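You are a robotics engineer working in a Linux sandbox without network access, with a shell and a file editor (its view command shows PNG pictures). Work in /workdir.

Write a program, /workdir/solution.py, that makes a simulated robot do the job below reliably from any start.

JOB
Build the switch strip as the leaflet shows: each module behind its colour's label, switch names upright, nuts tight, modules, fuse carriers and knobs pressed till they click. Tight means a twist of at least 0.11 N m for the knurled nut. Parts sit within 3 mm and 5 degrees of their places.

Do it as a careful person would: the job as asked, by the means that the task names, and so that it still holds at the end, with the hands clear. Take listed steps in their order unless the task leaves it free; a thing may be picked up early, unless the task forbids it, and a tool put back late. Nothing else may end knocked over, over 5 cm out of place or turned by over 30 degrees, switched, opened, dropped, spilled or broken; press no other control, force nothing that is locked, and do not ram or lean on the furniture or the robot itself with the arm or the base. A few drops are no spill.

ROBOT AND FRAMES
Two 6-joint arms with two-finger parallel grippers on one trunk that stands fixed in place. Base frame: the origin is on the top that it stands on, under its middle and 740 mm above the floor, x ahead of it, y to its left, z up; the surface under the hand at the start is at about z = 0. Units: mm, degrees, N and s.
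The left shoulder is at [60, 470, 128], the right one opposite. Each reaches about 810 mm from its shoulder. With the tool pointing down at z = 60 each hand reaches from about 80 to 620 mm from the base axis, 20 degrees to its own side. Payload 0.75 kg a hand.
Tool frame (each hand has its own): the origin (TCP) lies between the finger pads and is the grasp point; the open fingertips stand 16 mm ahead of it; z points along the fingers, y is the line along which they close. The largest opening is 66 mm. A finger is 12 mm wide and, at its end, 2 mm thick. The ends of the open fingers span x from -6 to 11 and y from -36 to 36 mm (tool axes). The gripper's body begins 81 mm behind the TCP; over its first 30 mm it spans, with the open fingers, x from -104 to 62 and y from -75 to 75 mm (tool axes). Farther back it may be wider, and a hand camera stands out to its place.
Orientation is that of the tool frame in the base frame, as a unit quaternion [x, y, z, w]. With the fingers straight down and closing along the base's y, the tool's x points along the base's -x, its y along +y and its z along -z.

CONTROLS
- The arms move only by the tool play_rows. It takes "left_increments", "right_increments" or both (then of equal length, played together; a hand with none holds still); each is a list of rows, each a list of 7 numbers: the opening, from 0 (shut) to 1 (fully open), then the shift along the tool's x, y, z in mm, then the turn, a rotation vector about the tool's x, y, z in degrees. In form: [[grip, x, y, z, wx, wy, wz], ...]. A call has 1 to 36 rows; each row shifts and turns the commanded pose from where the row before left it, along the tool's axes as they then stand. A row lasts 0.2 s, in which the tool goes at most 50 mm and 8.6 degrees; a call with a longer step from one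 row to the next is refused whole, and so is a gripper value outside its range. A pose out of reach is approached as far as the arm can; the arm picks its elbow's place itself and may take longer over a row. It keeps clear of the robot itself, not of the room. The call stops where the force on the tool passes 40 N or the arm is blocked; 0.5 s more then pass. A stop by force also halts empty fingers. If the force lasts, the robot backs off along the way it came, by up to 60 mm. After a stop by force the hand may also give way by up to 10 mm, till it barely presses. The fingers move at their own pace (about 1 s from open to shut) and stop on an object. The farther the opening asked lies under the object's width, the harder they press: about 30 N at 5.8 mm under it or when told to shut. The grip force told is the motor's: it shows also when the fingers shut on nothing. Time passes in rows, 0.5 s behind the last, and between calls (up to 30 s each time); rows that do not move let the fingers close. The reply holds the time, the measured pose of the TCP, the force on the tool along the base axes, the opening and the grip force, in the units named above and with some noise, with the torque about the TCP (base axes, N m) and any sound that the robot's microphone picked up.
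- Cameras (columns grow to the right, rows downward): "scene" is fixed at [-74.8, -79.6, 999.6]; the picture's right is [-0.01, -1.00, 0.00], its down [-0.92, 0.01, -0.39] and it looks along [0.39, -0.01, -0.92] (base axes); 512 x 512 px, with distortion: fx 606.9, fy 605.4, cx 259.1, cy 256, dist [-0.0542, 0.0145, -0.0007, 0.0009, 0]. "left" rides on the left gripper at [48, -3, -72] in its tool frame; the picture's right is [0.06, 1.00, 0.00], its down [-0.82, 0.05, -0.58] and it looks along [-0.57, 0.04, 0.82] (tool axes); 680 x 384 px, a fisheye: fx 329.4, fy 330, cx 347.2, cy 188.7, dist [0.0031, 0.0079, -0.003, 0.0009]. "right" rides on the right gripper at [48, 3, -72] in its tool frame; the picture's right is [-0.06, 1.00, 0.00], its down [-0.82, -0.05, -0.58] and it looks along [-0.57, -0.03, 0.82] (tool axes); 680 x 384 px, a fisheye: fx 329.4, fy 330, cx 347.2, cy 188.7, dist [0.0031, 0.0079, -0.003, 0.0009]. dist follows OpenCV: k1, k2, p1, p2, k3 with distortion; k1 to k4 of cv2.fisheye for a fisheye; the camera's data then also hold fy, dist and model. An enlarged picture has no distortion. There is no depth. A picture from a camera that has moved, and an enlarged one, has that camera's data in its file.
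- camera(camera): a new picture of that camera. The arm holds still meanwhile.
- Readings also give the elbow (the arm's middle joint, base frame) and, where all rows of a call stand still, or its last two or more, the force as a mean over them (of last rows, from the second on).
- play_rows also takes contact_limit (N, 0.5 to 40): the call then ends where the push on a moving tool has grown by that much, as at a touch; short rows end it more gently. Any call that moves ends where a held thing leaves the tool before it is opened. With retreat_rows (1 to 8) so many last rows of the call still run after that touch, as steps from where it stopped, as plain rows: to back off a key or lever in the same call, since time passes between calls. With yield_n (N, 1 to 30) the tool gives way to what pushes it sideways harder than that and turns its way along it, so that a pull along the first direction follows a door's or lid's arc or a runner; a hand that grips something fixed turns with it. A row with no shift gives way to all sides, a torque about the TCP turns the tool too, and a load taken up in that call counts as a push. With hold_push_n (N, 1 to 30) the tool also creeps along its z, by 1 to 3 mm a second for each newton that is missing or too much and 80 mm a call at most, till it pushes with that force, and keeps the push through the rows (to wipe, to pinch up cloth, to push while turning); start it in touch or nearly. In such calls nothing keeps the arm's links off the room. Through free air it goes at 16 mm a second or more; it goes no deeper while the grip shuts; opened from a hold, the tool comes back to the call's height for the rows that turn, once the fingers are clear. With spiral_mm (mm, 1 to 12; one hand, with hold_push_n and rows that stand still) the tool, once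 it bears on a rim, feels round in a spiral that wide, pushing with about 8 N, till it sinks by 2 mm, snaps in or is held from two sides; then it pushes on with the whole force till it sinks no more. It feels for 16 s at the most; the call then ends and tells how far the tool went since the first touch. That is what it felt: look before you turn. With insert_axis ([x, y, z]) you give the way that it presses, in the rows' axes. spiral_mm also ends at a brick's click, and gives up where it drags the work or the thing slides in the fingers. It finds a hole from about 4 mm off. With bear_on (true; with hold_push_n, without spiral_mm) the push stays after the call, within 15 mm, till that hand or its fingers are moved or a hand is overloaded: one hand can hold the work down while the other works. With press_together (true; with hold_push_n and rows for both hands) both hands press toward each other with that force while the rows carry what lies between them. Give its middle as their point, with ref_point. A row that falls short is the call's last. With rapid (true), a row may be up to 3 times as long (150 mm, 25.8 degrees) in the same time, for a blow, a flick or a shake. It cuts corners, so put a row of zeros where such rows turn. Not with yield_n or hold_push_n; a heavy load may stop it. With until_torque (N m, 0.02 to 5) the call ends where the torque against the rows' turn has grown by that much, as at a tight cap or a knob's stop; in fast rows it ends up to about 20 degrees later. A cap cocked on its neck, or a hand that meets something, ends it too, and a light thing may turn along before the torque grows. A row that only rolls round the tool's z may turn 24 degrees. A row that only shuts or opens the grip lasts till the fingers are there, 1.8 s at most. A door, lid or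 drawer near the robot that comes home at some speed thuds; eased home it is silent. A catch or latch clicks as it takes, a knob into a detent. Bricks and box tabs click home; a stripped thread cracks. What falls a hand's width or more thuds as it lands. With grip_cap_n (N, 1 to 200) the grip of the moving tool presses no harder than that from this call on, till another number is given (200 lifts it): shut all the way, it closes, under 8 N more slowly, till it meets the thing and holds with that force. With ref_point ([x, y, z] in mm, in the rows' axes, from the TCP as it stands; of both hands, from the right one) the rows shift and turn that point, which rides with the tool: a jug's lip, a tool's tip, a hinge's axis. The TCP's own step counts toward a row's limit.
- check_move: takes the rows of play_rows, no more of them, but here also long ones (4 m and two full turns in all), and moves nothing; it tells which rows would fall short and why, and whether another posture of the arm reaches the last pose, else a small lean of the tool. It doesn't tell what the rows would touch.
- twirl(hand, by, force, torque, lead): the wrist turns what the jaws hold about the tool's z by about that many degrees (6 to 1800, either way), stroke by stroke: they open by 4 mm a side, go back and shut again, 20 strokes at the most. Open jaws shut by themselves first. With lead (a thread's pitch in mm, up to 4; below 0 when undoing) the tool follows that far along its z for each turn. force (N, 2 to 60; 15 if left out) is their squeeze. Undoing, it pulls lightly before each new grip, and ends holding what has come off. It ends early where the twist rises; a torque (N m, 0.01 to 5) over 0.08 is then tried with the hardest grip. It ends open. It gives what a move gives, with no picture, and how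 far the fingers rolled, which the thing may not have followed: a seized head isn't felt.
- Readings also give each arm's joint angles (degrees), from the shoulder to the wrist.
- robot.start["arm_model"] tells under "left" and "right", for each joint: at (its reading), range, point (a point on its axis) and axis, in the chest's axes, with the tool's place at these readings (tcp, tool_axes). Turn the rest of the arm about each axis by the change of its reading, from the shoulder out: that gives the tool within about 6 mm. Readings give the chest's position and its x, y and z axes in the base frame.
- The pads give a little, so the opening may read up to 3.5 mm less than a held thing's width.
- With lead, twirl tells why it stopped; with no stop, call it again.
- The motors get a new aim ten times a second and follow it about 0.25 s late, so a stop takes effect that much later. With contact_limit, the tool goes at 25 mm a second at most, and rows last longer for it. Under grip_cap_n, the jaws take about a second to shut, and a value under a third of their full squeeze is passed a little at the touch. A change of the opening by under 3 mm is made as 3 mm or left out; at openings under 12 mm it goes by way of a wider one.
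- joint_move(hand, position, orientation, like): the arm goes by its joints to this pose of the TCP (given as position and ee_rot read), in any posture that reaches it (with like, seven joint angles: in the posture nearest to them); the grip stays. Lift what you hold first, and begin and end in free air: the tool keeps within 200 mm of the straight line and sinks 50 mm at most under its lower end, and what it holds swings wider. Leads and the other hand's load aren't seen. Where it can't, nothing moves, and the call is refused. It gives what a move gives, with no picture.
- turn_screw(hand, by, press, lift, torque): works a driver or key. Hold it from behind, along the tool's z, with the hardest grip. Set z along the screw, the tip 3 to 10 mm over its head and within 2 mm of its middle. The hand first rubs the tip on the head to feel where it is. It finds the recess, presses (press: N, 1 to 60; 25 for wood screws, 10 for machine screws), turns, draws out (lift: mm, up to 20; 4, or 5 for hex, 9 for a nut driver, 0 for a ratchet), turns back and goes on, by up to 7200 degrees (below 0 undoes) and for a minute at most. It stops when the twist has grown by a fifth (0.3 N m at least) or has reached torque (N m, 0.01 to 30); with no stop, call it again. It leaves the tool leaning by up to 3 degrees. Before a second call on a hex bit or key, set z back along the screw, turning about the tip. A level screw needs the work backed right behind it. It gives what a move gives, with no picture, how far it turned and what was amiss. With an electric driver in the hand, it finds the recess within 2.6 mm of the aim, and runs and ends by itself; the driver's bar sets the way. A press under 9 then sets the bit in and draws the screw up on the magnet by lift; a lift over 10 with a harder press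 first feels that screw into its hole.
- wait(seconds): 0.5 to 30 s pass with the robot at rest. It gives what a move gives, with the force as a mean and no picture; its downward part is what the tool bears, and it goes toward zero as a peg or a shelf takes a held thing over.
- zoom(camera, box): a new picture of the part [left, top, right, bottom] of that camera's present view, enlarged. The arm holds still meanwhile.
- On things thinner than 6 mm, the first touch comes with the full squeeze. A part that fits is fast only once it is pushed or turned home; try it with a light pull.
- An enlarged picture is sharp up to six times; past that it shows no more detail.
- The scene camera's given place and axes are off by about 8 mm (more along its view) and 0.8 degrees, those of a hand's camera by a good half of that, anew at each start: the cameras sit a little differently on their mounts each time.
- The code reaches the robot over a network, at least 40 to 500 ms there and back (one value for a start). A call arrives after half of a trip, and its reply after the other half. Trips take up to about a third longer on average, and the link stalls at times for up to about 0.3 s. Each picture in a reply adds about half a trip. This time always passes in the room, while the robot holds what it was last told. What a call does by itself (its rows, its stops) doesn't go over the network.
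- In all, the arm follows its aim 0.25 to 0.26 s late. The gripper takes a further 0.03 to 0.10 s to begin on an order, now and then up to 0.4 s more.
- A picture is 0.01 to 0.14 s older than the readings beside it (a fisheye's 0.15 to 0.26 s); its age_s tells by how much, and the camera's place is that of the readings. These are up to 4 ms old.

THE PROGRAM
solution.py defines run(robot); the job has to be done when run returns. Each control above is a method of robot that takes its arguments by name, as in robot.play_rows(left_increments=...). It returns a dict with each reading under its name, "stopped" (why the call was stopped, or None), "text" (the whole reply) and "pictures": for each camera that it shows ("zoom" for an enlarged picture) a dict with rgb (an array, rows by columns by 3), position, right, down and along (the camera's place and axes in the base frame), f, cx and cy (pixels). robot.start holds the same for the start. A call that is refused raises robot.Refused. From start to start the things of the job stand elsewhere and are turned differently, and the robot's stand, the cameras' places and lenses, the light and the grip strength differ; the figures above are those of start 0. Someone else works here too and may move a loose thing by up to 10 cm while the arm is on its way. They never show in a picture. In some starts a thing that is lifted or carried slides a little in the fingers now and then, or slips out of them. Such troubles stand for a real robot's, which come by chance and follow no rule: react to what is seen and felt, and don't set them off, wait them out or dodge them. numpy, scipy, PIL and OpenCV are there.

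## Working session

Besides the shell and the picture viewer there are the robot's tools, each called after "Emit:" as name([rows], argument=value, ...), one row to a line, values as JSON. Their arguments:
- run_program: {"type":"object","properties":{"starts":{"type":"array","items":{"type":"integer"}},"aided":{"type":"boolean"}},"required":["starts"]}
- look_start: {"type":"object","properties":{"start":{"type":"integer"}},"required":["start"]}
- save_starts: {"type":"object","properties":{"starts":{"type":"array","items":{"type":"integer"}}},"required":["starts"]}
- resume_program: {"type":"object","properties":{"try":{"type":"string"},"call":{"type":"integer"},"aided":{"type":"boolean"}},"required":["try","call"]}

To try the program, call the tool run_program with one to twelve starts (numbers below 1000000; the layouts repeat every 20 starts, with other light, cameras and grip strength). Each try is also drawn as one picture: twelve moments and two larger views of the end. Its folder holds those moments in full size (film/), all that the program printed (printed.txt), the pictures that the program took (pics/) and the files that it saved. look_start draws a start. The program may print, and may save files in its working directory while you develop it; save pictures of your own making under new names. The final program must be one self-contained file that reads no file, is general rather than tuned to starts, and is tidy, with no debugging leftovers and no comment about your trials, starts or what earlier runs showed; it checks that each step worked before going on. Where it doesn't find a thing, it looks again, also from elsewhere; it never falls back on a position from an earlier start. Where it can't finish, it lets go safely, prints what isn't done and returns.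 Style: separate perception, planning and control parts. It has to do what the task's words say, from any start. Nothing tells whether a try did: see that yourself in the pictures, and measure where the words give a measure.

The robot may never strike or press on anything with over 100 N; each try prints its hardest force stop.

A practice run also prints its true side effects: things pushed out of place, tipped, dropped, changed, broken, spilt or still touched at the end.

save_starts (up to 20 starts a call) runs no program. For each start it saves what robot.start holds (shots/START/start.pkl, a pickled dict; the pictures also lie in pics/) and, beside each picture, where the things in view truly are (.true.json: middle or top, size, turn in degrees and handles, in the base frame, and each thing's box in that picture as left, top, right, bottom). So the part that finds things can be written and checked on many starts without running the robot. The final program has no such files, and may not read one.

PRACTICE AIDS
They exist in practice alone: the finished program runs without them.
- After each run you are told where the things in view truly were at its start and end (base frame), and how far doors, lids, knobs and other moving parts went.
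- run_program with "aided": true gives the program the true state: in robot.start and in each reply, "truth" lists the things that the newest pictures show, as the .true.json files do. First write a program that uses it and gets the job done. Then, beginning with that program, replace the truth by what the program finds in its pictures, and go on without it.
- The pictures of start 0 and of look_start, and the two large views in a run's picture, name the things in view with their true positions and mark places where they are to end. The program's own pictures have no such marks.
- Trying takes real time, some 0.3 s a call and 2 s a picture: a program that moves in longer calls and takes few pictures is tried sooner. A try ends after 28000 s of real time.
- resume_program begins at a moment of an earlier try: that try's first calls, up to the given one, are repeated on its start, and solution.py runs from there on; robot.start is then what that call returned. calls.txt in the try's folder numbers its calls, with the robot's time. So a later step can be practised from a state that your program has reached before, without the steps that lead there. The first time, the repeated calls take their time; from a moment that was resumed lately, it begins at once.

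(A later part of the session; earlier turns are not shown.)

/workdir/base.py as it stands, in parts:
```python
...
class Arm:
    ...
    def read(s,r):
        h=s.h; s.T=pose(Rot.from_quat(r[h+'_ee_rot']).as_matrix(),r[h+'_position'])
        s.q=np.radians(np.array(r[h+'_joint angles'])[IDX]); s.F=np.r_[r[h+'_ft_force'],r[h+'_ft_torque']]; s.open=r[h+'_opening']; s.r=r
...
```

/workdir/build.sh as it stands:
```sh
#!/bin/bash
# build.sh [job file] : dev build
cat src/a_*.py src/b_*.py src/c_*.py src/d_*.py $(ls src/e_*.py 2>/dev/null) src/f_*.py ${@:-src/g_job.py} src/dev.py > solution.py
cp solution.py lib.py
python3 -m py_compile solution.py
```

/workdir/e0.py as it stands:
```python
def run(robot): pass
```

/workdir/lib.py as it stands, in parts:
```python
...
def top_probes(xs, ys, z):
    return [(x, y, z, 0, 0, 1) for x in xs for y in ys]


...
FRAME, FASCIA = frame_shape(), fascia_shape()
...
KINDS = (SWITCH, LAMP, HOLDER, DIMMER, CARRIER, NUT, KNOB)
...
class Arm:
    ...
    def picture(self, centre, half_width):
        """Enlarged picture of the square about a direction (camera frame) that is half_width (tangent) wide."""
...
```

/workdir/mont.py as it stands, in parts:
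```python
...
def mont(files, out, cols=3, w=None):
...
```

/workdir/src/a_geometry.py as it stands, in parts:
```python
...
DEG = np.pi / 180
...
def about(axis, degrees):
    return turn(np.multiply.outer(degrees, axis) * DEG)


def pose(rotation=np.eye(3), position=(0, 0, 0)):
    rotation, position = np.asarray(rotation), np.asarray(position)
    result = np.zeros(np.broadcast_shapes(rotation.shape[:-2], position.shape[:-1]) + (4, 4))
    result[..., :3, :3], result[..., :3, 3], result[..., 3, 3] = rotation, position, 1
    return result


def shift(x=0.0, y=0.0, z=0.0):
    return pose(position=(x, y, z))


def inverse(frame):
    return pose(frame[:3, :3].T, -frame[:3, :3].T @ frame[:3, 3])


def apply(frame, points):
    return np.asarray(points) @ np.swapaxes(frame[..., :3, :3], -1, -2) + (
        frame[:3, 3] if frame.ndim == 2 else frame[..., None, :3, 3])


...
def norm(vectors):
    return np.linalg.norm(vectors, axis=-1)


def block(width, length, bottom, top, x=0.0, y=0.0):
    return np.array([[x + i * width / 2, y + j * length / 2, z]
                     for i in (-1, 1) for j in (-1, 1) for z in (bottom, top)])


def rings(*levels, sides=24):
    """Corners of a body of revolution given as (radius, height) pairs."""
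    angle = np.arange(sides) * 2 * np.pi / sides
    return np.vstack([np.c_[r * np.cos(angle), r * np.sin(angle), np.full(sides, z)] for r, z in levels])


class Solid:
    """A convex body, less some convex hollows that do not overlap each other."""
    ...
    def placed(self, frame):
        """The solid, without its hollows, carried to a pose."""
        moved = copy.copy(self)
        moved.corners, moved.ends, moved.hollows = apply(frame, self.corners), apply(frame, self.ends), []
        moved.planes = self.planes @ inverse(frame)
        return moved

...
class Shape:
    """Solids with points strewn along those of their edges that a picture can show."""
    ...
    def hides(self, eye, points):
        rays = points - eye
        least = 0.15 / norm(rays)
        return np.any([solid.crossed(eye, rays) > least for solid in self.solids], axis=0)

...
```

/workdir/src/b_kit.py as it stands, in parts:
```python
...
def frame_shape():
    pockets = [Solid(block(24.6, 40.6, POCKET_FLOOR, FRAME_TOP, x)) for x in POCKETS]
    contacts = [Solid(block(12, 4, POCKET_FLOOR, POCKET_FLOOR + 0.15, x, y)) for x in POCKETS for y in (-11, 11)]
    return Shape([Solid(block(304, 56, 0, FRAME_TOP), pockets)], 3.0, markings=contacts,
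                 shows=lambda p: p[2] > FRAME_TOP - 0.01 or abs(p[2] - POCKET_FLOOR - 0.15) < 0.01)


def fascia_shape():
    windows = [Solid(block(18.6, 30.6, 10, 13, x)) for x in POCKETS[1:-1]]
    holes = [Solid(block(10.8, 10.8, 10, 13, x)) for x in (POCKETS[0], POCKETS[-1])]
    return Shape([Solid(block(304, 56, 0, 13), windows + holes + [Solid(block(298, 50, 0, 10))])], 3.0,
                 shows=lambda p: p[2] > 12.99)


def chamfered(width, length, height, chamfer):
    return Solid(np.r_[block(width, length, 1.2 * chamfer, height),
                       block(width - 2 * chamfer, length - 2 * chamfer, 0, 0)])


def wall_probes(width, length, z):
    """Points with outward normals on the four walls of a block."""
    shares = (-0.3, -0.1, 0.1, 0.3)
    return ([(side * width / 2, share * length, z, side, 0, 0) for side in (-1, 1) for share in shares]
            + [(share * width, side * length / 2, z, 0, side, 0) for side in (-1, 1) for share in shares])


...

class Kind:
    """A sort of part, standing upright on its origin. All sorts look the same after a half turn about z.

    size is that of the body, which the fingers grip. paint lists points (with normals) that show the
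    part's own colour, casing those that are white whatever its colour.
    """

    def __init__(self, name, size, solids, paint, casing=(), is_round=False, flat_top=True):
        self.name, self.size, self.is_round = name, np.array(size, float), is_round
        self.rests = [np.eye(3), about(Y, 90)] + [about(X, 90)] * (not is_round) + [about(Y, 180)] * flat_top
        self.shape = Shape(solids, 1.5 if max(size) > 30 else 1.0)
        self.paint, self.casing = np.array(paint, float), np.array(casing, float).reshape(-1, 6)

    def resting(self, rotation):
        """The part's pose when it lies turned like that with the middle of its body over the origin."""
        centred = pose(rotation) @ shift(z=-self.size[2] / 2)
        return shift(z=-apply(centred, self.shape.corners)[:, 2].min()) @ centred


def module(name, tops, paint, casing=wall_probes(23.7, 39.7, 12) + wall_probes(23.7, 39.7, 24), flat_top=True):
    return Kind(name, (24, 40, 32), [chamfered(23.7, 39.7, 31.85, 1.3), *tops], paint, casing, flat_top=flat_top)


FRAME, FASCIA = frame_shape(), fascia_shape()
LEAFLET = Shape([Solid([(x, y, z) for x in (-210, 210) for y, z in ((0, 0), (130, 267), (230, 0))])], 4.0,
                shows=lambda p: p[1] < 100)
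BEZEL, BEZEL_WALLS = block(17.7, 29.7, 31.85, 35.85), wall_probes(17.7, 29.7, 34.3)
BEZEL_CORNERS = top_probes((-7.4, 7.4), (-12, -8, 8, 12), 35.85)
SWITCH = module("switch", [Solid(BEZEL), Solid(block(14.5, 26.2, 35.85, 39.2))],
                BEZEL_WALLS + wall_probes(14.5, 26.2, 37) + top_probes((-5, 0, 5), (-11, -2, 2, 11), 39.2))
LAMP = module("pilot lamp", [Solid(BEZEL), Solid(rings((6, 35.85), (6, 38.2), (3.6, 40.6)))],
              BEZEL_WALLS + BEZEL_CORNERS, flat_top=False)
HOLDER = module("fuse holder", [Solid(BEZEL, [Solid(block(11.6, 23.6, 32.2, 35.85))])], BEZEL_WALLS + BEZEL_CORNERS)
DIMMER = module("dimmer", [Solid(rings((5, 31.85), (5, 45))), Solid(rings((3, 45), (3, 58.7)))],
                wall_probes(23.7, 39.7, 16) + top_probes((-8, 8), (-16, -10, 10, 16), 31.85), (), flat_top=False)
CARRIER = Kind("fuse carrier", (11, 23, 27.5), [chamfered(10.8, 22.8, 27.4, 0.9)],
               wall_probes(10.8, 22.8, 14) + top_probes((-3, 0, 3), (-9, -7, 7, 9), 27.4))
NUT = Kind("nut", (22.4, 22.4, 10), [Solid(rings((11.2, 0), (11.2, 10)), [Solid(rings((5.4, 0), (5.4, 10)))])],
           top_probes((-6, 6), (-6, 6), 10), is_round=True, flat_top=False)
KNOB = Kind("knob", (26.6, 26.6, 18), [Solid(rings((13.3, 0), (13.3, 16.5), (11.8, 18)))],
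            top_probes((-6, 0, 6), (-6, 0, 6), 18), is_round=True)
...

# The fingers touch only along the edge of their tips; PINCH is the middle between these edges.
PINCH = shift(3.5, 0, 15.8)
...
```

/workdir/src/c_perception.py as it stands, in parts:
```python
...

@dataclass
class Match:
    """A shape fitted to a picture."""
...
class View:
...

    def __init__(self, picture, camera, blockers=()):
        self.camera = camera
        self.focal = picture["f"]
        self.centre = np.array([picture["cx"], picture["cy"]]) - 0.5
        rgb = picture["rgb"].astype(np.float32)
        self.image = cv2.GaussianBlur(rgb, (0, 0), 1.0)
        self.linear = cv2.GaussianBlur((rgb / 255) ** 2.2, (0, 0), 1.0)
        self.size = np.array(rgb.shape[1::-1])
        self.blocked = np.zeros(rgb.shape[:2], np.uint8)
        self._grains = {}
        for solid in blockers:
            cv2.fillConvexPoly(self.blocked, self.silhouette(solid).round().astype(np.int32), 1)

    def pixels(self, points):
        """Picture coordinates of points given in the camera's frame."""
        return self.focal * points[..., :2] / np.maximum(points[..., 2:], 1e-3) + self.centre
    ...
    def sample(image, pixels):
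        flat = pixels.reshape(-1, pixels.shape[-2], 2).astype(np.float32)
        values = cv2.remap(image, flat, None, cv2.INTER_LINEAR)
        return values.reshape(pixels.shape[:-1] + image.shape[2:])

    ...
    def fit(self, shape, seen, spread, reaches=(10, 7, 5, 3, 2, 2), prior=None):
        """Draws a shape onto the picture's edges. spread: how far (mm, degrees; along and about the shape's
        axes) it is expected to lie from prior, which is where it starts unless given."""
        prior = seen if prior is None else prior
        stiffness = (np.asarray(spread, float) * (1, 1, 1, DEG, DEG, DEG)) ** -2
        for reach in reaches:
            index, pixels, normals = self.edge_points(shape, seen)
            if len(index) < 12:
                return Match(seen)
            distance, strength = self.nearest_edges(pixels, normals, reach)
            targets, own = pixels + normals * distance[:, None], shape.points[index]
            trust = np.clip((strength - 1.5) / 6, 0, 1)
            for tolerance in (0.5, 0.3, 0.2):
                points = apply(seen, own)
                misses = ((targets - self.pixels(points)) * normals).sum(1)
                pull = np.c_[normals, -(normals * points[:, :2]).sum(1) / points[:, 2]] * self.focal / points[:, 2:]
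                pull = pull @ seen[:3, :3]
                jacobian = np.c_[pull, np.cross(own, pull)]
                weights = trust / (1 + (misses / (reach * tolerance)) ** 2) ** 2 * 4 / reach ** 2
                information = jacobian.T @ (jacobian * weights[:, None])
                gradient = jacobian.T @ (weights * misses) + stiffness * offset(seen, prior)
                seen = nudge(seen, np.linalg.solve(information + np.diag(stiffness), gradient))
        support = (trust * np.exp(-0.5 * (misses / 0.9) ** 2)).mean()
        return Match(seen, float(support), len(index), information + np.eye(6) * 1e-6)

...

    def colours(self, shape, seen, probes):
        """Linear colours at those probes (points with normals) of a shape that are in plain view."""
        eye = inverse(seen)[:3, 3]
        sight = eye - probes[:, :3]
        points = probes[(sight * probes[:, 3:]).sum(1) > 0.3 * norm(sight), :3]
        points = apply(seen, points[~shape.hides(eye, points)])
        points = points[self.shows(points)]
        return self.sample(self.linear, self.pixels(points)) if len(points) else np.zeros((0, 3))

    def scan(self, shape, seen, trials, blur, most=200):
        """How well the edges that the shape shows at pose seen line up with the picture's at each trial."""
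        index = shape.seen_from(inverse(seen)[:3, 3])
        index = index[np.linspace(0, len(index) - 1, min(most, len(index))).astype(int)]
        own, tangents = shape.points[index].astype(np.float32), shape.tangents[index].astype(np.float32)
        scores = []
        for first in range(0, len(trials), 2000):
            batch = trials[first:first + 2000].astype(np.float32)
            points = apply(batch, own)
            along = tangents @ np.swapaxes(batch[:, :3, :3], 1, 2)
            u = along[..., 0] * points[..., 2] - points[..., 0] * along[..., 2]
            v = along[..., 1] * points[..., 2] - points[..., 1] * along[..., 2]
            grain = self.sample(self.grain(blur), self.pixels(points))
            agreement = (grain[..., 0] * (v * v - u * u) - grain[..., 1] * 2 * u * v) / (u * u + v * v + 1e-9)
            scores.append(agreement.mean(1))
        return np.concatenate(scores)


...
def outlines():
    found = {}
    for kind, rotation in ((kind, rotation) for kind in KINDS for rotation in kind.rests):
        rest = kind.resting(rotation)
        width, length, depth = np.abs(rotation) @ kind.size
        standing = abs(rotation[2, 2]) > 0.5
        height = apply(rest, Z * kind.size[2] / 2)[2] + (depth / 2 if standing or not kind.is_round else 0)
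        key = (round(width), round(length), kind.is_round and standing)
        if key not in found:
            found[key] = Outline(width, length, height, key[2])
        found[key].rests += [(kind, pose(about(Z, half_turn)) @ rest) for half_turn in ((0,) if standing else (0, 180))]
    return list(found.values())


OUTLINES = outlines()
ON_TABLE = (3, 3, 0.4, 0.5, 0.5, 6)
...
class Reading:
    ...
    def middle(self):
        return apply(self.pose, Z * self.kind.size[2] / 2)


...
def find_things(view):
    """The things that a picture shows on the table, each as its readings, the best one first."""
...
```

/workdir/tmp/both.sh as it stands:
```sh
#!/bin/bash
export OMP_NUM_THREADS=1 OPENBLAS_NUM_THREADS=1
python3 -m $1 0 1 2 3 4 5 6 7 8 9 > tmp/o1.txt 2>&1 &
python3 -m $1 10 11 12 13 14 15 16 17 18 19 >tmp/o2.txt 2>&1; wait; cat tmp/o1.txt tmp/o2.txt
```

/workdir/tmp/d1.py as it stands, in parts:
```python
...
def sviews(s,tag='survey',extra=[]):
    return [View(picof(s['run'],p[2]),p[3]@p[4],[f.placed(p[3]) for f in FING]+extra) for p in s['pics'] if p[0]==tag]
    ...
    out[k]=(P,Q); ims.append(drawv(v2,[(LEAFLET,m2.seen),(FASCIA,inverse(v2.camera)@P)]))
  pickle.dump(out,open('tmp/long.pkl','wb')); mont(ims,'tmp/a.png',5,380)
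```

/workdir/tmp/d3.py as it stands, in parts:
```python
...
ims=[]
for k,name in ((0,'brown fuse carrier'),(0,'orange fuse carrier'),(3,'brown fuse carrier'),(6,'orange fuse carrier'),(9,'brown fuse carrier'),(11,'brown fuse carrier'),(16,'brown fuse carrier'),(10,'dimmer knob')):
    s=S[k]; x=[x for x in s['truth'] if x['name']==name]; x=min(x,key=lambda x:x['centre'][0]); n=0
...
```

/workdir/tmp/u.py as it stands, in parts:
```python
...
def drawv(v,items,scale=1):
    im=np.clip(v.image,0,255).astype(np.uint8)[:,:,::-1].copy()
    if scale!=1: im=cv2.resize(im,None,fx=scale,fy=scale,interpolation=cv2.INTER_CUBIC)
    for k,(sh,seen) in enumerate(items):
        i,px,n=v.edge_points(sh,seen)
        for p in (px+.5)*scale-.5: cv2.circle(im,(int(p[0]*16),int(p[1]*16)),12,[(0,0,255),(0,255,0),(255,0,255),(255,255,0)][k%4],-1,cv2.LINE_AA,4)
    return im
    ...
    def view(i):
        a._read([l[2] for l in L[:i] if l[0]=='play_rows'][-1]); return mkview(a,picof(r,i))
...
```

```bash
cd /workdir && cat > tmp/d2.py <<'E'
from tmp.d1 import *
LONG=pickle.load(open('tmp/long.pkl','rb'))
FH=[Solid(block(307,59,0,31.5)),Solid(block(348,25,0,8))]; FA=Solid(block(308,60,0,15))
LF=Solid([(x, y, z) for x in (-216, 216) for y, z in ((-5, 0), (122, 270), (235, 0))])
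POST=Solid(rings((60,0),(60,30),(28,60),(28,900),sides=8)); BASE=Solid(rings((115,0),(115,20),(70,130),sides=8))
TOP=np.array(top_probes(np.arange(-140,141,10),(-24.5,24.5),30),float)
def kindof(n): return [k for k in KINDS if k.name.split()[-1] in n.replace('dimmer knob','knob')][0]
ims=[]; RES=[]
for k in map(int,sys.argv[1:]) if sys.argv[1:] else range(20):
    s=S[k]; t=time.time(); found=[]
    cal=sviews(s,'cal'); W=[np.median(v.colours(FRAME,inverse(v.camera)@s['frame'],TOP),0) for v in (cal[0],cal[5])]; W=[w/w[1]*(1.1,1,.88) for w in W]
    vs=sviews(s,extra=[f.placed(s['frame']) for f in FH]+[FA.placed(LONG[k][0]),LF.placed(LONG[k][1]),POST,BASE.placed(shift(60,470)),BASE.placed(shift(60,-470))])
    for n,v in enumerate(vs):
        th=find_things(v); found+=[(r[0],v,r) for r in th]; v.white=W[n//4]*np.median(v.linear[:300,:,1][v.blocked[:300]==0])
    tr=[x for x in s['truth'] if 'fascia' not in x['name']]; used=set(); miss=[]; sup=[]
    for x in tr:
        near=[i for i,(r,v,_) in enumerate(found) if norm(r.middle[:2]-x['centre'][:2])<24]; used|=set(near)
        good=[i for i in near if (found[i][0].kind.size==kindof(x['name']).size).all() and (abs(found[i][0].pose[2,2])>.5)==(x['tilt']<45)]
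        if not good: miss.append((x['name'],x['centre'],x['tilt'],[(found[i][0].kind.name,round(found[i][0].support,2)) for i in near]))
        else: sup.append(max(found[i][0].support for i in good))
        for i in good:
            r=[r for r in found[i][2] if r.kind is kindof(x['name'])]
            if r: RES.append((x['name'],x['tilt'],r[0].paint/found[i][1].white,r[0].casing/found[i][1].white))
    extra=[(r.kind.name,r.middle.round().tolist(),round(r.support,2),round(r.merit)) for i,(r,v,_) in enumerate(found) if i not in used]
    print(k,'%.0fs'%(time.time()-t),len(tr),'minsup %.2f'%min(sup),'MISS',miss,'EXTRA',len(extra),[e for e in extra if e[2]>.58])
    ims+=[drawv(v,[(r.kind.shape,inverse(v.camera)@r.pose) for r,u,_ in found if u is v])[:400] for v in vs]
pickle.dump(RES,open(f'tmp/res{sys.argv[1]}.pkl','wb'))
mont([ims[i] for i in (0,1,2,4,5,6)],'tmp/a.png',2,680)
E
tmp/both.sh tmp.d2 | cut -c1-300; cat > tmp/d5.py <<'E'
from tmp.u import *
R=pickle.load(open('tmp/res0.pkl','rb'))+pickle.load(open('tmp/res10.pkl','rb'))
for n in sorted({r[0] for r in R}):
    for up in (1,0):
        c=np.array([np.median(r[2],0) for r in R if r[0]==n and (r[1]<45)==up and len(r[2])>=2])
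        if len(c)<2: continue
        ch=c-c.min(1,keepdims=True); print('%-22s'%n,'up ' if up else 'lie',len(c),'rgb',np.median(c,0),'min',np.percentile(c.min(1),[5,50,95]),'chroma',np.percentile(ch.max(1),[5,50,95]),'hue',np.percentile((np.degrees(np.arctan2(np.sqrt(3)*(c[:,1]-c[:,2]),2*c[:,0]-c[:,1]-c[:,2]))+60)%360-60,[5,50,95]).round())
for up in (1,0):
    c=np.array([np.median(r[3],0) for r in R if (r[1]<45)==up and len(r[3])]); print('casing',np.percentile(c,[5,50,95],axis=0).tolist())
E
python3 -m tmp.d5
```

```text
0 21s 15 minsup 0.62 MISS [('orange fuse carrier', [311.0, -299.0, 14.0], 0, [('nut', 0.73), ('fuse carrier', 0.75), ('fuse carrier', 0.68)])] EXTRA 4 [('nut', [314.0, -451.0, 11.0], 0.7, 39)]
1 21s 15 minsup 0.58 MISS [] EXTRA 1 []
2 20s 15 minsup 0.54 MISS [] EXTRA 6 [('nut', [298.0, 109.0, 11.0], 0.69, 39)]
3 22s 15 minsup 0.52 MISS [] EXTRA 6 [('fuse holder', [315.0, -421.0, 12.0], 0.61, 97)]
4 20s 15 minsup 0.65 MISS [] EXTRA 5 [('switch', [306.0, -361.0, 23.0], 0.59, 56)]
5 22s 15 minsup 0.51 MISS [('brown fuse carrier', [259.0, -254.0, 14.0], 0, [('fuse carrier', 0.71)])] EXTRA 3 []
6 22s 15 minsup 0.58 MISS [] EXTRA 2 []
7 22s 15 minsup 0.59 MISS [] EXTRA 0 []
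8 23s 15 minsup 0.51 MISS [] EXTRA 2 []
9 21s 15 minsup 0.68 MISS [] EXTRA 1 []
10 22s 15 minsup 0.54 MISS [] EXTRA 2 []
11 21s 15 minsup 0.65 MISS [] EXTRA 1 []
12 22s 15 minsup 0.55 MISS [] EXTRA 2 [('fuse carrier', [304.0, -286.0, 11.0], 0.59, 39)]
13 21s 15 minsup 0.51 MISS [] EXTRA 6 []
14 22s 15 minsup 0.67 MISS [] EXTRA 2 [('knob', [256.0, 197.0, 13.0], 0.68, 28)]
15 22s 15 minsup 0.65 MISS [] EXTRA 2 []
16 21s 15 minsup 0.63 MISS [('brown fuse carrier', [189.0, -194.0, 6.0], 90, [])] EXTRA 2 []
17 22s 15 minsup 0.60 MISS [] EXTRA 2 []
18 23s 15 minsup 0.58 MISS [] EXTRA 4 []
19 22s 15 minsup 0.59 MISS [('dimmer knob', [173.0, -158.0, 9.0], 0, [])] EXTRA 4 []
black dimmer module    up  37 rgb [0.12 0.12 0.13] min [0.04 0.11 0.32] chroma [0.01 0.03 0.06] hue [ -1. 224. 233.]
black dimmer module    lie 9 rgb [0.13 0.14 0.17] min [0.01 0.13 0.21] chroma [0.01 0.04 0.06] hue [ 13. 223. 232.]
blue switch module     up  40 rgb [0.22 0.52 1.56] min [0.13 0.22 0.39] chroma [1.04 1.35 1.68] hue [227. 228. 229.]
blue switch module     lie 4 rgb [0.27 0.49 1.1 ] min [0.16 0.27 0.36] chroma [0.41 0.89 1.09] hue [ 61. 228. 230.]
brown fuse carrier     up  29 rgb [0.78 0.36 0.22] min [0.01 0.22 0.41] chroma [0.14 0.56 0.63] hue [13. 15. 23.]
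brown fuse carrier     lie 10 rgb [0.27 0.13 0.05] min [0.03 0.05 0.25] chroma [0.18 0.23 0.55] hue [15. 17. 22.]
brown fuse holder      lie 45 rgb [0.47 0.27 0.18] min [0.06 0.18 0.76] chroma [0.18 0.26 0.41] hue [15. 18. 30.]
dimmer knob            up  18 rgb [1.97 1.58 0.94] min [0.49 0.94 1.22] chroma [0.42 1.05 1.69] hue [36. 38. 64.]
green switch module    up  24 rgb [0.25 1.   0.42] min [0.17 0.25 0.37] chroma [0.49 0.76 0.9 ] hue [131. 134. 135.]
green switch module    lie 21 rgb [0.21 0.68 0.31] min [0.08 0.21 0.93] chroma [0.15 0.41 0.6 ] hue [125. 131. 136.]
knurled nut            up  109 rgb [1.63 1.67 1.81] min [1.04 1.62 2.24] chroma [0.02 0.11 0.37] hue [  5. 222. 262.]
orange fuse carrier    up  22 rgb [1.67 0.63 0.29] min [0.16 0.29 0.51] chroma [1.03 1.36 1.86] hue [12. 13. 18.]
orange fuse carrier    lie 18 rgb [1.65 0.48 0.17] min [0.03 0.17 0.42] chroma [0.7  1.37 1.9 ] hue [12. 13. 16.]
orange fuse holder     lie 48 rgb [1.3  0.57 0.25] min [0.07 0.25 0.99] chroma [0.33 0.95 1.49] hue [12. 14. 29.]
red switch module      up  47 rgb [1.73 0.22 0.2 ] min [0.12 0.2  0.42] chroma [1.14 1.49 1.89] hue [0. 1. 1.]
red switch module      lie 9 rgb [1.34 0.22 0.18] min [0.06 0.18 0.43] chroma [0.3  1.15 1.48] hue [ 1.  2. 19.]
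teal dimmer module     up  39 rgb [0.12 0.73 0.79] min [0.06 0.12 0.28] chroma [0.46 0.7  0.92] hue [181. 187. 188.]
teal dimmer module     lie 21 rgb [0.15 0.9  1.01] min [0.04 0.15 0.3 ] chroma [0.27 0.84 1.  ] hue [183. 187. 188.]
white pilot lamp       lie 45 rgb [1.64 1.64 1.57] min [1.21 1.55 2.09] chroma [0.03 0.11 0.34] hue [ 29.  44. 201.]
yellow switch module   up  39 rgb [1.75 1.27 0.34] min [0.17 0.34 0.52] chroma [0.98 1.38 2.09] hue [35. 38. 48.]
yellow switch module   lie 14 rgb [1.66 1.11 0.12] min [0.04 0.12 0.39] chroma [1.05 1.38 1.92] hue [35. 36. 38.]
casing [[0.6819374484630829, 0.5847644325011784, 0.4956918081730074], [0.9812552875389706, 0.8781999908874318, 0.7485173191347194], [1.229734390653807, 1.0942404005439776, 0.9493776697580574]]
casing [[1.275850749147286, 1.2190799822240108, 1.212501770959454], [1.72527726460445, 1.7638538372883361, 1.7622704502403939], [2.3432224273077886, 2.364184984781475, 2.3924872219540974]]
```

```bash
cd /workdir && python3 - <<'E'
s=open('src/b_kit.py').read()
s=s.replace('''    def __init__(self, name, size, solids, paint, casing=(), is_round=False, flat_top=True):
        self.name, self.size, self.is_round = name, np.array(size, float), is_round
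''','''    def __init__(self, name, size, shape, colours, paint=(), casing=(), is_round=False, flat_top=True):
        self.name, self.size, self.is_round = name, np.array(size, float), is_round
''')
i=s.index('class Kind:'); j=s.index('# The fingers touch')
s=s[:i]+'''class Kind:
    """A sort of part, standing upright on its origin. All sorts look the same after a half turn about z.

    size is that of the body, which the fingers grip: at the height `collar` to fit it, at `waist` to move it.
    paint lists points (with normals) that show the part's own colour, casing those that are always white.
    """

    def __init__(self, name, size, shape, collar, waist, colours=(), paint=(), casing=(),
                 is_round=False, flat_top=True):
        self.name, self.size, self.shape = name, np.array(size, float), shape
        self.collar, self.waist, self.colours, self.is_round = collar, waist, colours, is_round
        self.paint, self.casing = (np.array(probes, float).reshape(-1, 6) for probes in (paint, casing))
        self.rests = [np.eye(3), about(Y, 90)] + [about(X, 90)] * (not is_round) + [about(Y, 180)] * flat_top

    def middle(self, frame):
        return apply(frame, Z * self.size[2] / 2)

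    def resting(self, rotation):
        """The part's pose when it lies turned like that with the middle of its body over the origin."""
        centred = pose(rotation) @ shift(z=-self.size[2] / 2)
        return shift(z=-apply(centred, self.shape.corners)[:, 2].min()) @ centred


def module(name, colours, tops, paint, casing=wall_probes(23.7, 39.7, 12) + wall_probes(23.7, 39.7, 24), **more):
    shape = Shape([chamfered(23.7, 39.7, 31.85, 1.3), *tops])
    return Kind(name, (24, 40, 32), shape, 25, 21, colours, paint, casing, **more)


FRAME = frame_shape()
LEAFLET = Shape([Solid([(x, y, z) for x in (-210, 210) for y, z in ((0, 0), (130, 267), (230, 0))])], 4.0,
                shows=lambda p: p[1] < 100)
BEZEL, BEZEL_WALLS = block(17.7, 29.7, 31.85, 35.85), wall_probes(17.7, 29.7, 34.3)
BEZEL_PAINT = BEZEL_WALLS + top_probes((-7.4, 7.4), (-12, -8, 8, 12), 35.85)
SWITCH = module("switch", ("red", "yellow", "blue", "green"), [Solid(BEZEL), Solid(block(14.5, 26.2, 35.85, 39.2))],
                BEZEL_WALLS + wall_probes(14.5, 26.2, 37) + top_probes((-5, 0, 5), (-11, -2, 2, 11), 39.2))
LAMP = module("pilot lamp", ("white",), [Solid(BEZEL), Solid(rings((6, 35.85), (6, 38.2), (3.6, 40.6)))],
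              BEZEL_PAINT, flat_top=False)
HOLDER = module("fuse holder", ("orange", "brown"), [Solid(BEZEL, [Solid(block(11.6, 23.6, 32.2, 35.85))])],
                BEZEL_PAINT)
DIMMER = module("dimmer", ("black", "teal"), [Solid(rings((5, 31.85), (5, 45))), Solid(rings((3, 45), (3, 58.7)))],
                wall_probes(23.7, 39.7, 16) + top_probes((-8, 8), (-16, -10, 10, 16), 31.85), (), flat_top=False)
CARRIER = Kind("fuse carrier", (11, 23, 27.5), Shape([chamfered(10.8, 22.8, 27.4, 0.9)], 1.0), 21, 19,
               ("orange", "brown"), wall_probes(10.8, 22.8, 14) + top_probes((-3, 0, 3), (-9, -7, 7, 9), 27.4))
NUT = Kind("nut", (22.4, 22.4, 10),
           Shape([Solid(rings((11.2, 0), (11.2, 10)), [Solid(rings((5.4, 0), (5.4, 10)))])], 1.0), 3.5, 4.5,
           ("steel",), top_probes((-6, 6), (-6, 6), 10), is_round=True, flat_top=False)
KNOB = Kind("knob", (26.6, 26.6, 18), Shape([Solid(rings((13.3, 0), (13.3, 16.5), (11.8, 18)))], 1.0), 7, 9,
            ("brass",), top_probes((-6, 0, 6), (-6, 0, 6), 18), is_round=True)
FASCIA = Kind("fascia", (304, 56, 13), fascia_shape(), 4, 4, ("brass",))
SMALL_KINDS = (SWITCH, LAMP, HOLDER, DIMMER, CARRIER, NUT, KNOB)

# Hue (degrees), chroma and greyness of each colour in linear light, with the table top as bright as 1.
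PALETTE = {"red": (1, 1.5, 0.2), "orange": (13, 1.37, 0.25), "brown": (16, 0.53, 0.2), "yellow": (37, 1.4, 0.3),
           "green": (134, 0.76, 0.25), "teal": (187, 0.75, 0.13), "blue": (228, 1.35, 0.22),
           "black": (225, 0.03, 0.11), "white": (40, 0.15, 1.7), "steel": (220, 0.1, 1.6), "brass": (38, 1.05, 0.85)}
FRAME_TINT = np.array([0.91, 1.0, 1.13])

'''+s[j:]
open('src/b_kit.py','w').write(s)

s=open('src/c_perception.py').read()
s=s.replace("def __init__(self, picture, camera, blockers=()):\n        self.camera = camera\n","def __init__(self, picture, camera, blockers=(), white=np.ones(3)):\n        self.camera = camera\n")
s=s.replace('''.round().astype(np.int32), 1)
''','''.round().astype(np.int32), 1)
        self.white = white * np.median(self.linear[..., 1], where=None) if self.blocked.all() else white * np.median(
            self.linear[..., 1][self.blocked == 0])
''').replace('''        self.white = white * np.median(self.linear[..., 1], where=None) if self.blocked.all() else white * np.median(
            self.linear[..., 1][self.blocked == 0])
''','''        self.white = white * np.median(np.append(self.linear[..., 1][self.blocked == 0], 0.4))
''')
i=s.index('    def colours('); j=s.index('    def scan(')
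s=s[:i]+'''    def colours(self, shape, seen, probes):
        """Colours, as if lit from above, at those probes (points with normals) of a shape that are in view."""
        eye = inverse(seen)[:3, 3]
        sight = eye - probes[:, :3]
        probes = probes[(sight * probes[:, 3:]).sum(1) > 0.3 * norm(sight)]
        probes = probes[~shape.hides(eye, probes[:, :3]) & self.shows(apply(seen, probes[:, :3]))]
        if len(probes) == 0:
            return np.zeros((0, 3))
        light = 0.47 + 0.53 * np.maximum(probes[:, 3:] @ (self.camera @ seen)[2, :3], 0)
        return self.sample(self.linear, self.pixels(apply(seen, probes[:, :3]))) / self.white / light[:, None]

'''+s[j:]
s=s.replace("support = (trust * np.exp(-0.5 * (misses / 0.9) ** 2)).mean()","support = (trust * np.exp(-0.5 * (misses / np.maximum(0.9, 0.25 * self.focal / points[:, 2])) ** 2)).mean()")
s=s.replace("for kind in KINDS for","for kind in SMALL_KINDS for")
i=s.index('@dataclass\nclass Reading')
s=s[:i]+'''def colour_misfit(colours, name):
    """How unlike a named colour some samples are: about 1 if they are of that colour, 9 at the most."""
    if len(colours) == 0:
        return 2.5
    hue, chroma, grey = PALETTE[name]
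    red, green, blue = colours.T
    hues, greys = np.arctan2(np.sqrt(3) * (green - blue), 2 * red - green - blue) / DEG, colours.min(1)
    chromas = colours.max(1) - greys
    hue_error = ((hues - hue + 180) % 360 - 180) / (3 + 0.6 / np.maximum(np.minimum(chromas, chroma) - 0.15, 1e-3) ** 2)
    floor = 0.15 + 0.25 * grey
    misfit = (hue_error ** 2 + (np.log((chromas + floor) / (chroma + floor)) / 0.35) ** 2
              + (np.log((greys + 0.3) / (grey + 0.3)) / 0.45) ** 2)
    return (np.minimum(misfit, 9).sum() + 2.5) / (len(colours) + 1)


@dataclass(eq=False)
class Reading:
    """One way to read a thing in a picture."""
    kind: Kind
    pose: np.ndarray
    support: float = 1.0
    scores: dict = field(default_factory=dict)    # for each colour: how well the picture bears this reading out

    @property
    def middle(self):
        return self.kind.middle(self.pose)

    @property
    def score(self):
        return max(self.scores.values())


def read_thing(view, kind, guess, reaches):
    """Fits a kind to the picture, starting from a pose at rest, and weighs its edges and colours."""
    spread = np.r_[np.abs(guess[:3, :3].T) @ ON_TABLE[:3], np.abs(guess[:3, :3].T) @ ON_TABLE[3:]]
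    match = view.fit(kind.shape, inverse(view.camera) @ guess, spread, reaches)
    paint, casing = (view.colours(kind.shape, match.seen, probes) for probes in (kind.paint, kind.casing))
    edges = match.merit * kind.shape.spacing
    scores = {}
    for colour in kind.colours:
        own = colour_misfit(paint, colour)
        body = colour_misfit(casing, "white") if len(kind.casing) else own
        scores[colour] = edges + 8 * (3 - own) + 8 * (3 - body)
    return Reading(kind, view.camera @ match.seen, match.support, scores)


def find_things(view):
    """The things that a picture shows on the table, each as its readings, the best one first."""
    peaks = [(score, outline, place) for outline in OUTLINES for score, place in outline.peaks(view)]
    back, candidates = inverse(view.camera), []
    for _, outline, place in sorted(peaks, key=lambda peak: (0.2 - peak[0]) * peak[1].girth ** 0.5):
        middle = apply(place, Z * outline.height / 2)
        if any(found[0].support > 0.7 and found[0].score > 1.2 * outline.girth
               and norm(found[0].middle - middle) < max(found[0].kind.size) / 2 for found in candidates):
            continue
        if view.shows(apply(back @ place, outline.rim)).mean() < 0.7 or not view.shows(apply(back, middle[None])):
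            continue
        reach = int(np.clip(2.5 * view.focal / apply(back, middle)[2], 4, 12))
        readings = []
        for kind, rest in outline.rests:
            readings.append(read_thing(view, kind, place @ rest, (reach, reach // 2 + 1, 3, 2)))
            if readings[0].support < 0.25:
                break
        candidates.append(sorted(readings, key=lambda reading: -reading.score))
    things = []
    for readings in sorted(candidates, key=lambda readings: -readings[0].score):
        best = readings[0]
        if best.support > 0.45 and best.score > 25 and not any(covers(view, other[0], best) for other in things):
            things.append(readings)
    return things


def covers(view, reading, other):
    """Whether two readings claim the same part of a picture."""
    def hull(one):
        pixels = view.pixels(apply(inverse(view.camera) @ one.pose, one.kind.shape.corners))
        return cv2.convexHull(pixels.astype(np.float32))
    hulls = hull(reading), hull(other)
    return cv2.intersectConvexConvex(*hulls)[0] > 0.4 * min(map(cv2.contourArea, hulls))
'''
open('src/c_perception.py','w').write(s)
s=open('tmp/d2.py').read()
s=s.replace("k for k in KINDS","k for k in SMALL_KINDS").replace("W=[w/w[1]*(1.1,1,.88) for w in W]","W=[w/w[1]/FRAME_TINT for w in W]")
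s=s.replace("th=find_things(v); found+=[(r[0],v,r) for r in th]; v.white=W[n//4]*np.median(v.linear[:300,:,1][v.blocked[:300]==0])","v.white=v.white*W[n//4]; th=find_things(v); found+=[(r[0],v,r) for r in th]")
s=s.replace("            if r: RES.append((x['name'],x['tilt'],r[0].paint/found[i][1].white,r[0].casing/found[i][1].white))\n","").replace("r.merit","r.score").replace("if e[2]>.58","if e[3]>40").replace("sup.append(max(found[i][0].support","sup.append(max(found[i][0].score")
open('tmp/d2.py','w').write(s)
E
./build.sh e_common.py e0.py; tmp/both.sh tmp.d2 | cut -c1-300
```

```text
0 26s 15 minsup 36.37 MISS [] EXTRA 2 [('nut', [314.0, -451.0, 11.0], 0.7, 47)]
1 24s 15 minsup 60.97 MISS [] EXTRA 0 []
2 23s 15 minsup 51.54 MISS [] EXTRA 2 [('nut', [298.0, 109.0, 11.0], 0.69, 47)]
3 25s 15 minsup 38.31 MISS [] EXTRA 3 [('fuse holder', [315.0, -421.0, 12.0], 0.61, 68), ('fuse carrier', [210.0, -348.0, 11.0], 0.54, 42)]
4 21s 15 minsup 63.76 MISS [] EXTRA 2 [('fuse carrier', [311.0, -357.0, 14.0], 0.59, 43), ('dimmer', [309.0, -362.0, 20.0], 0.53, 82)]
5 24s 15 minsup 49.24 MISS [] EXTRA 2 []
6 25s 15 minsup 60.41 MISS [] EXTRA 0 []
7 26s 15 minsup 47.45 MISS [] EXTRA 0 []
8 26s 15 minsup 35.31 MISS [('dimmer knob', [361.0, -168.0, 9.0], 0, [])] EXTRA 1 []
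9 23s 15 minsup 46.97 MISS [] EXTRA 1 []
10 26s 15 minsup 54.16 MISS [] EXTRA 1 []
11 25s 15 minsup 42.14 MISS [] EXTRA 1 []
12 25s 15 minsup 28.20 MISS [] EXTRA 1 [('fuse carrier', [304.0, -286.0, 11.0], 0.59, 59)]
13 23s 15 minsup 47.18 MISS [] EXTRA 2 [('switch', [313.0, -401.0, 20.0], 0.52, 42)]
14 24s 15 minsup 52.50 MISS [] EXTRA 2 [('switch', [429.0, -318.0, 23.0], 0.59, 86)]
15 25s 15 minsup 43.08 MISS [] EXTRA 3 []
16 24s 15 minsup 48.37 MISS [] EXTRA 1 []
17 24s 15 minsup 29.27 MISS [] EXTRA 0 []
18 25s 15 minsup 55.06 MISS [] EXTRA 2 [('fuse carrier', [247.0, -412.0, 11.0], 0.54, 46), ('switch', [306.0, 67.0, 20.0], 0.52, 49)]
19 24s 15 minsup 37.71 MISS [] EXTRA 1 [('fuse carrier', [281.0, -421.0, 11.0], 0.51, 43)]
```

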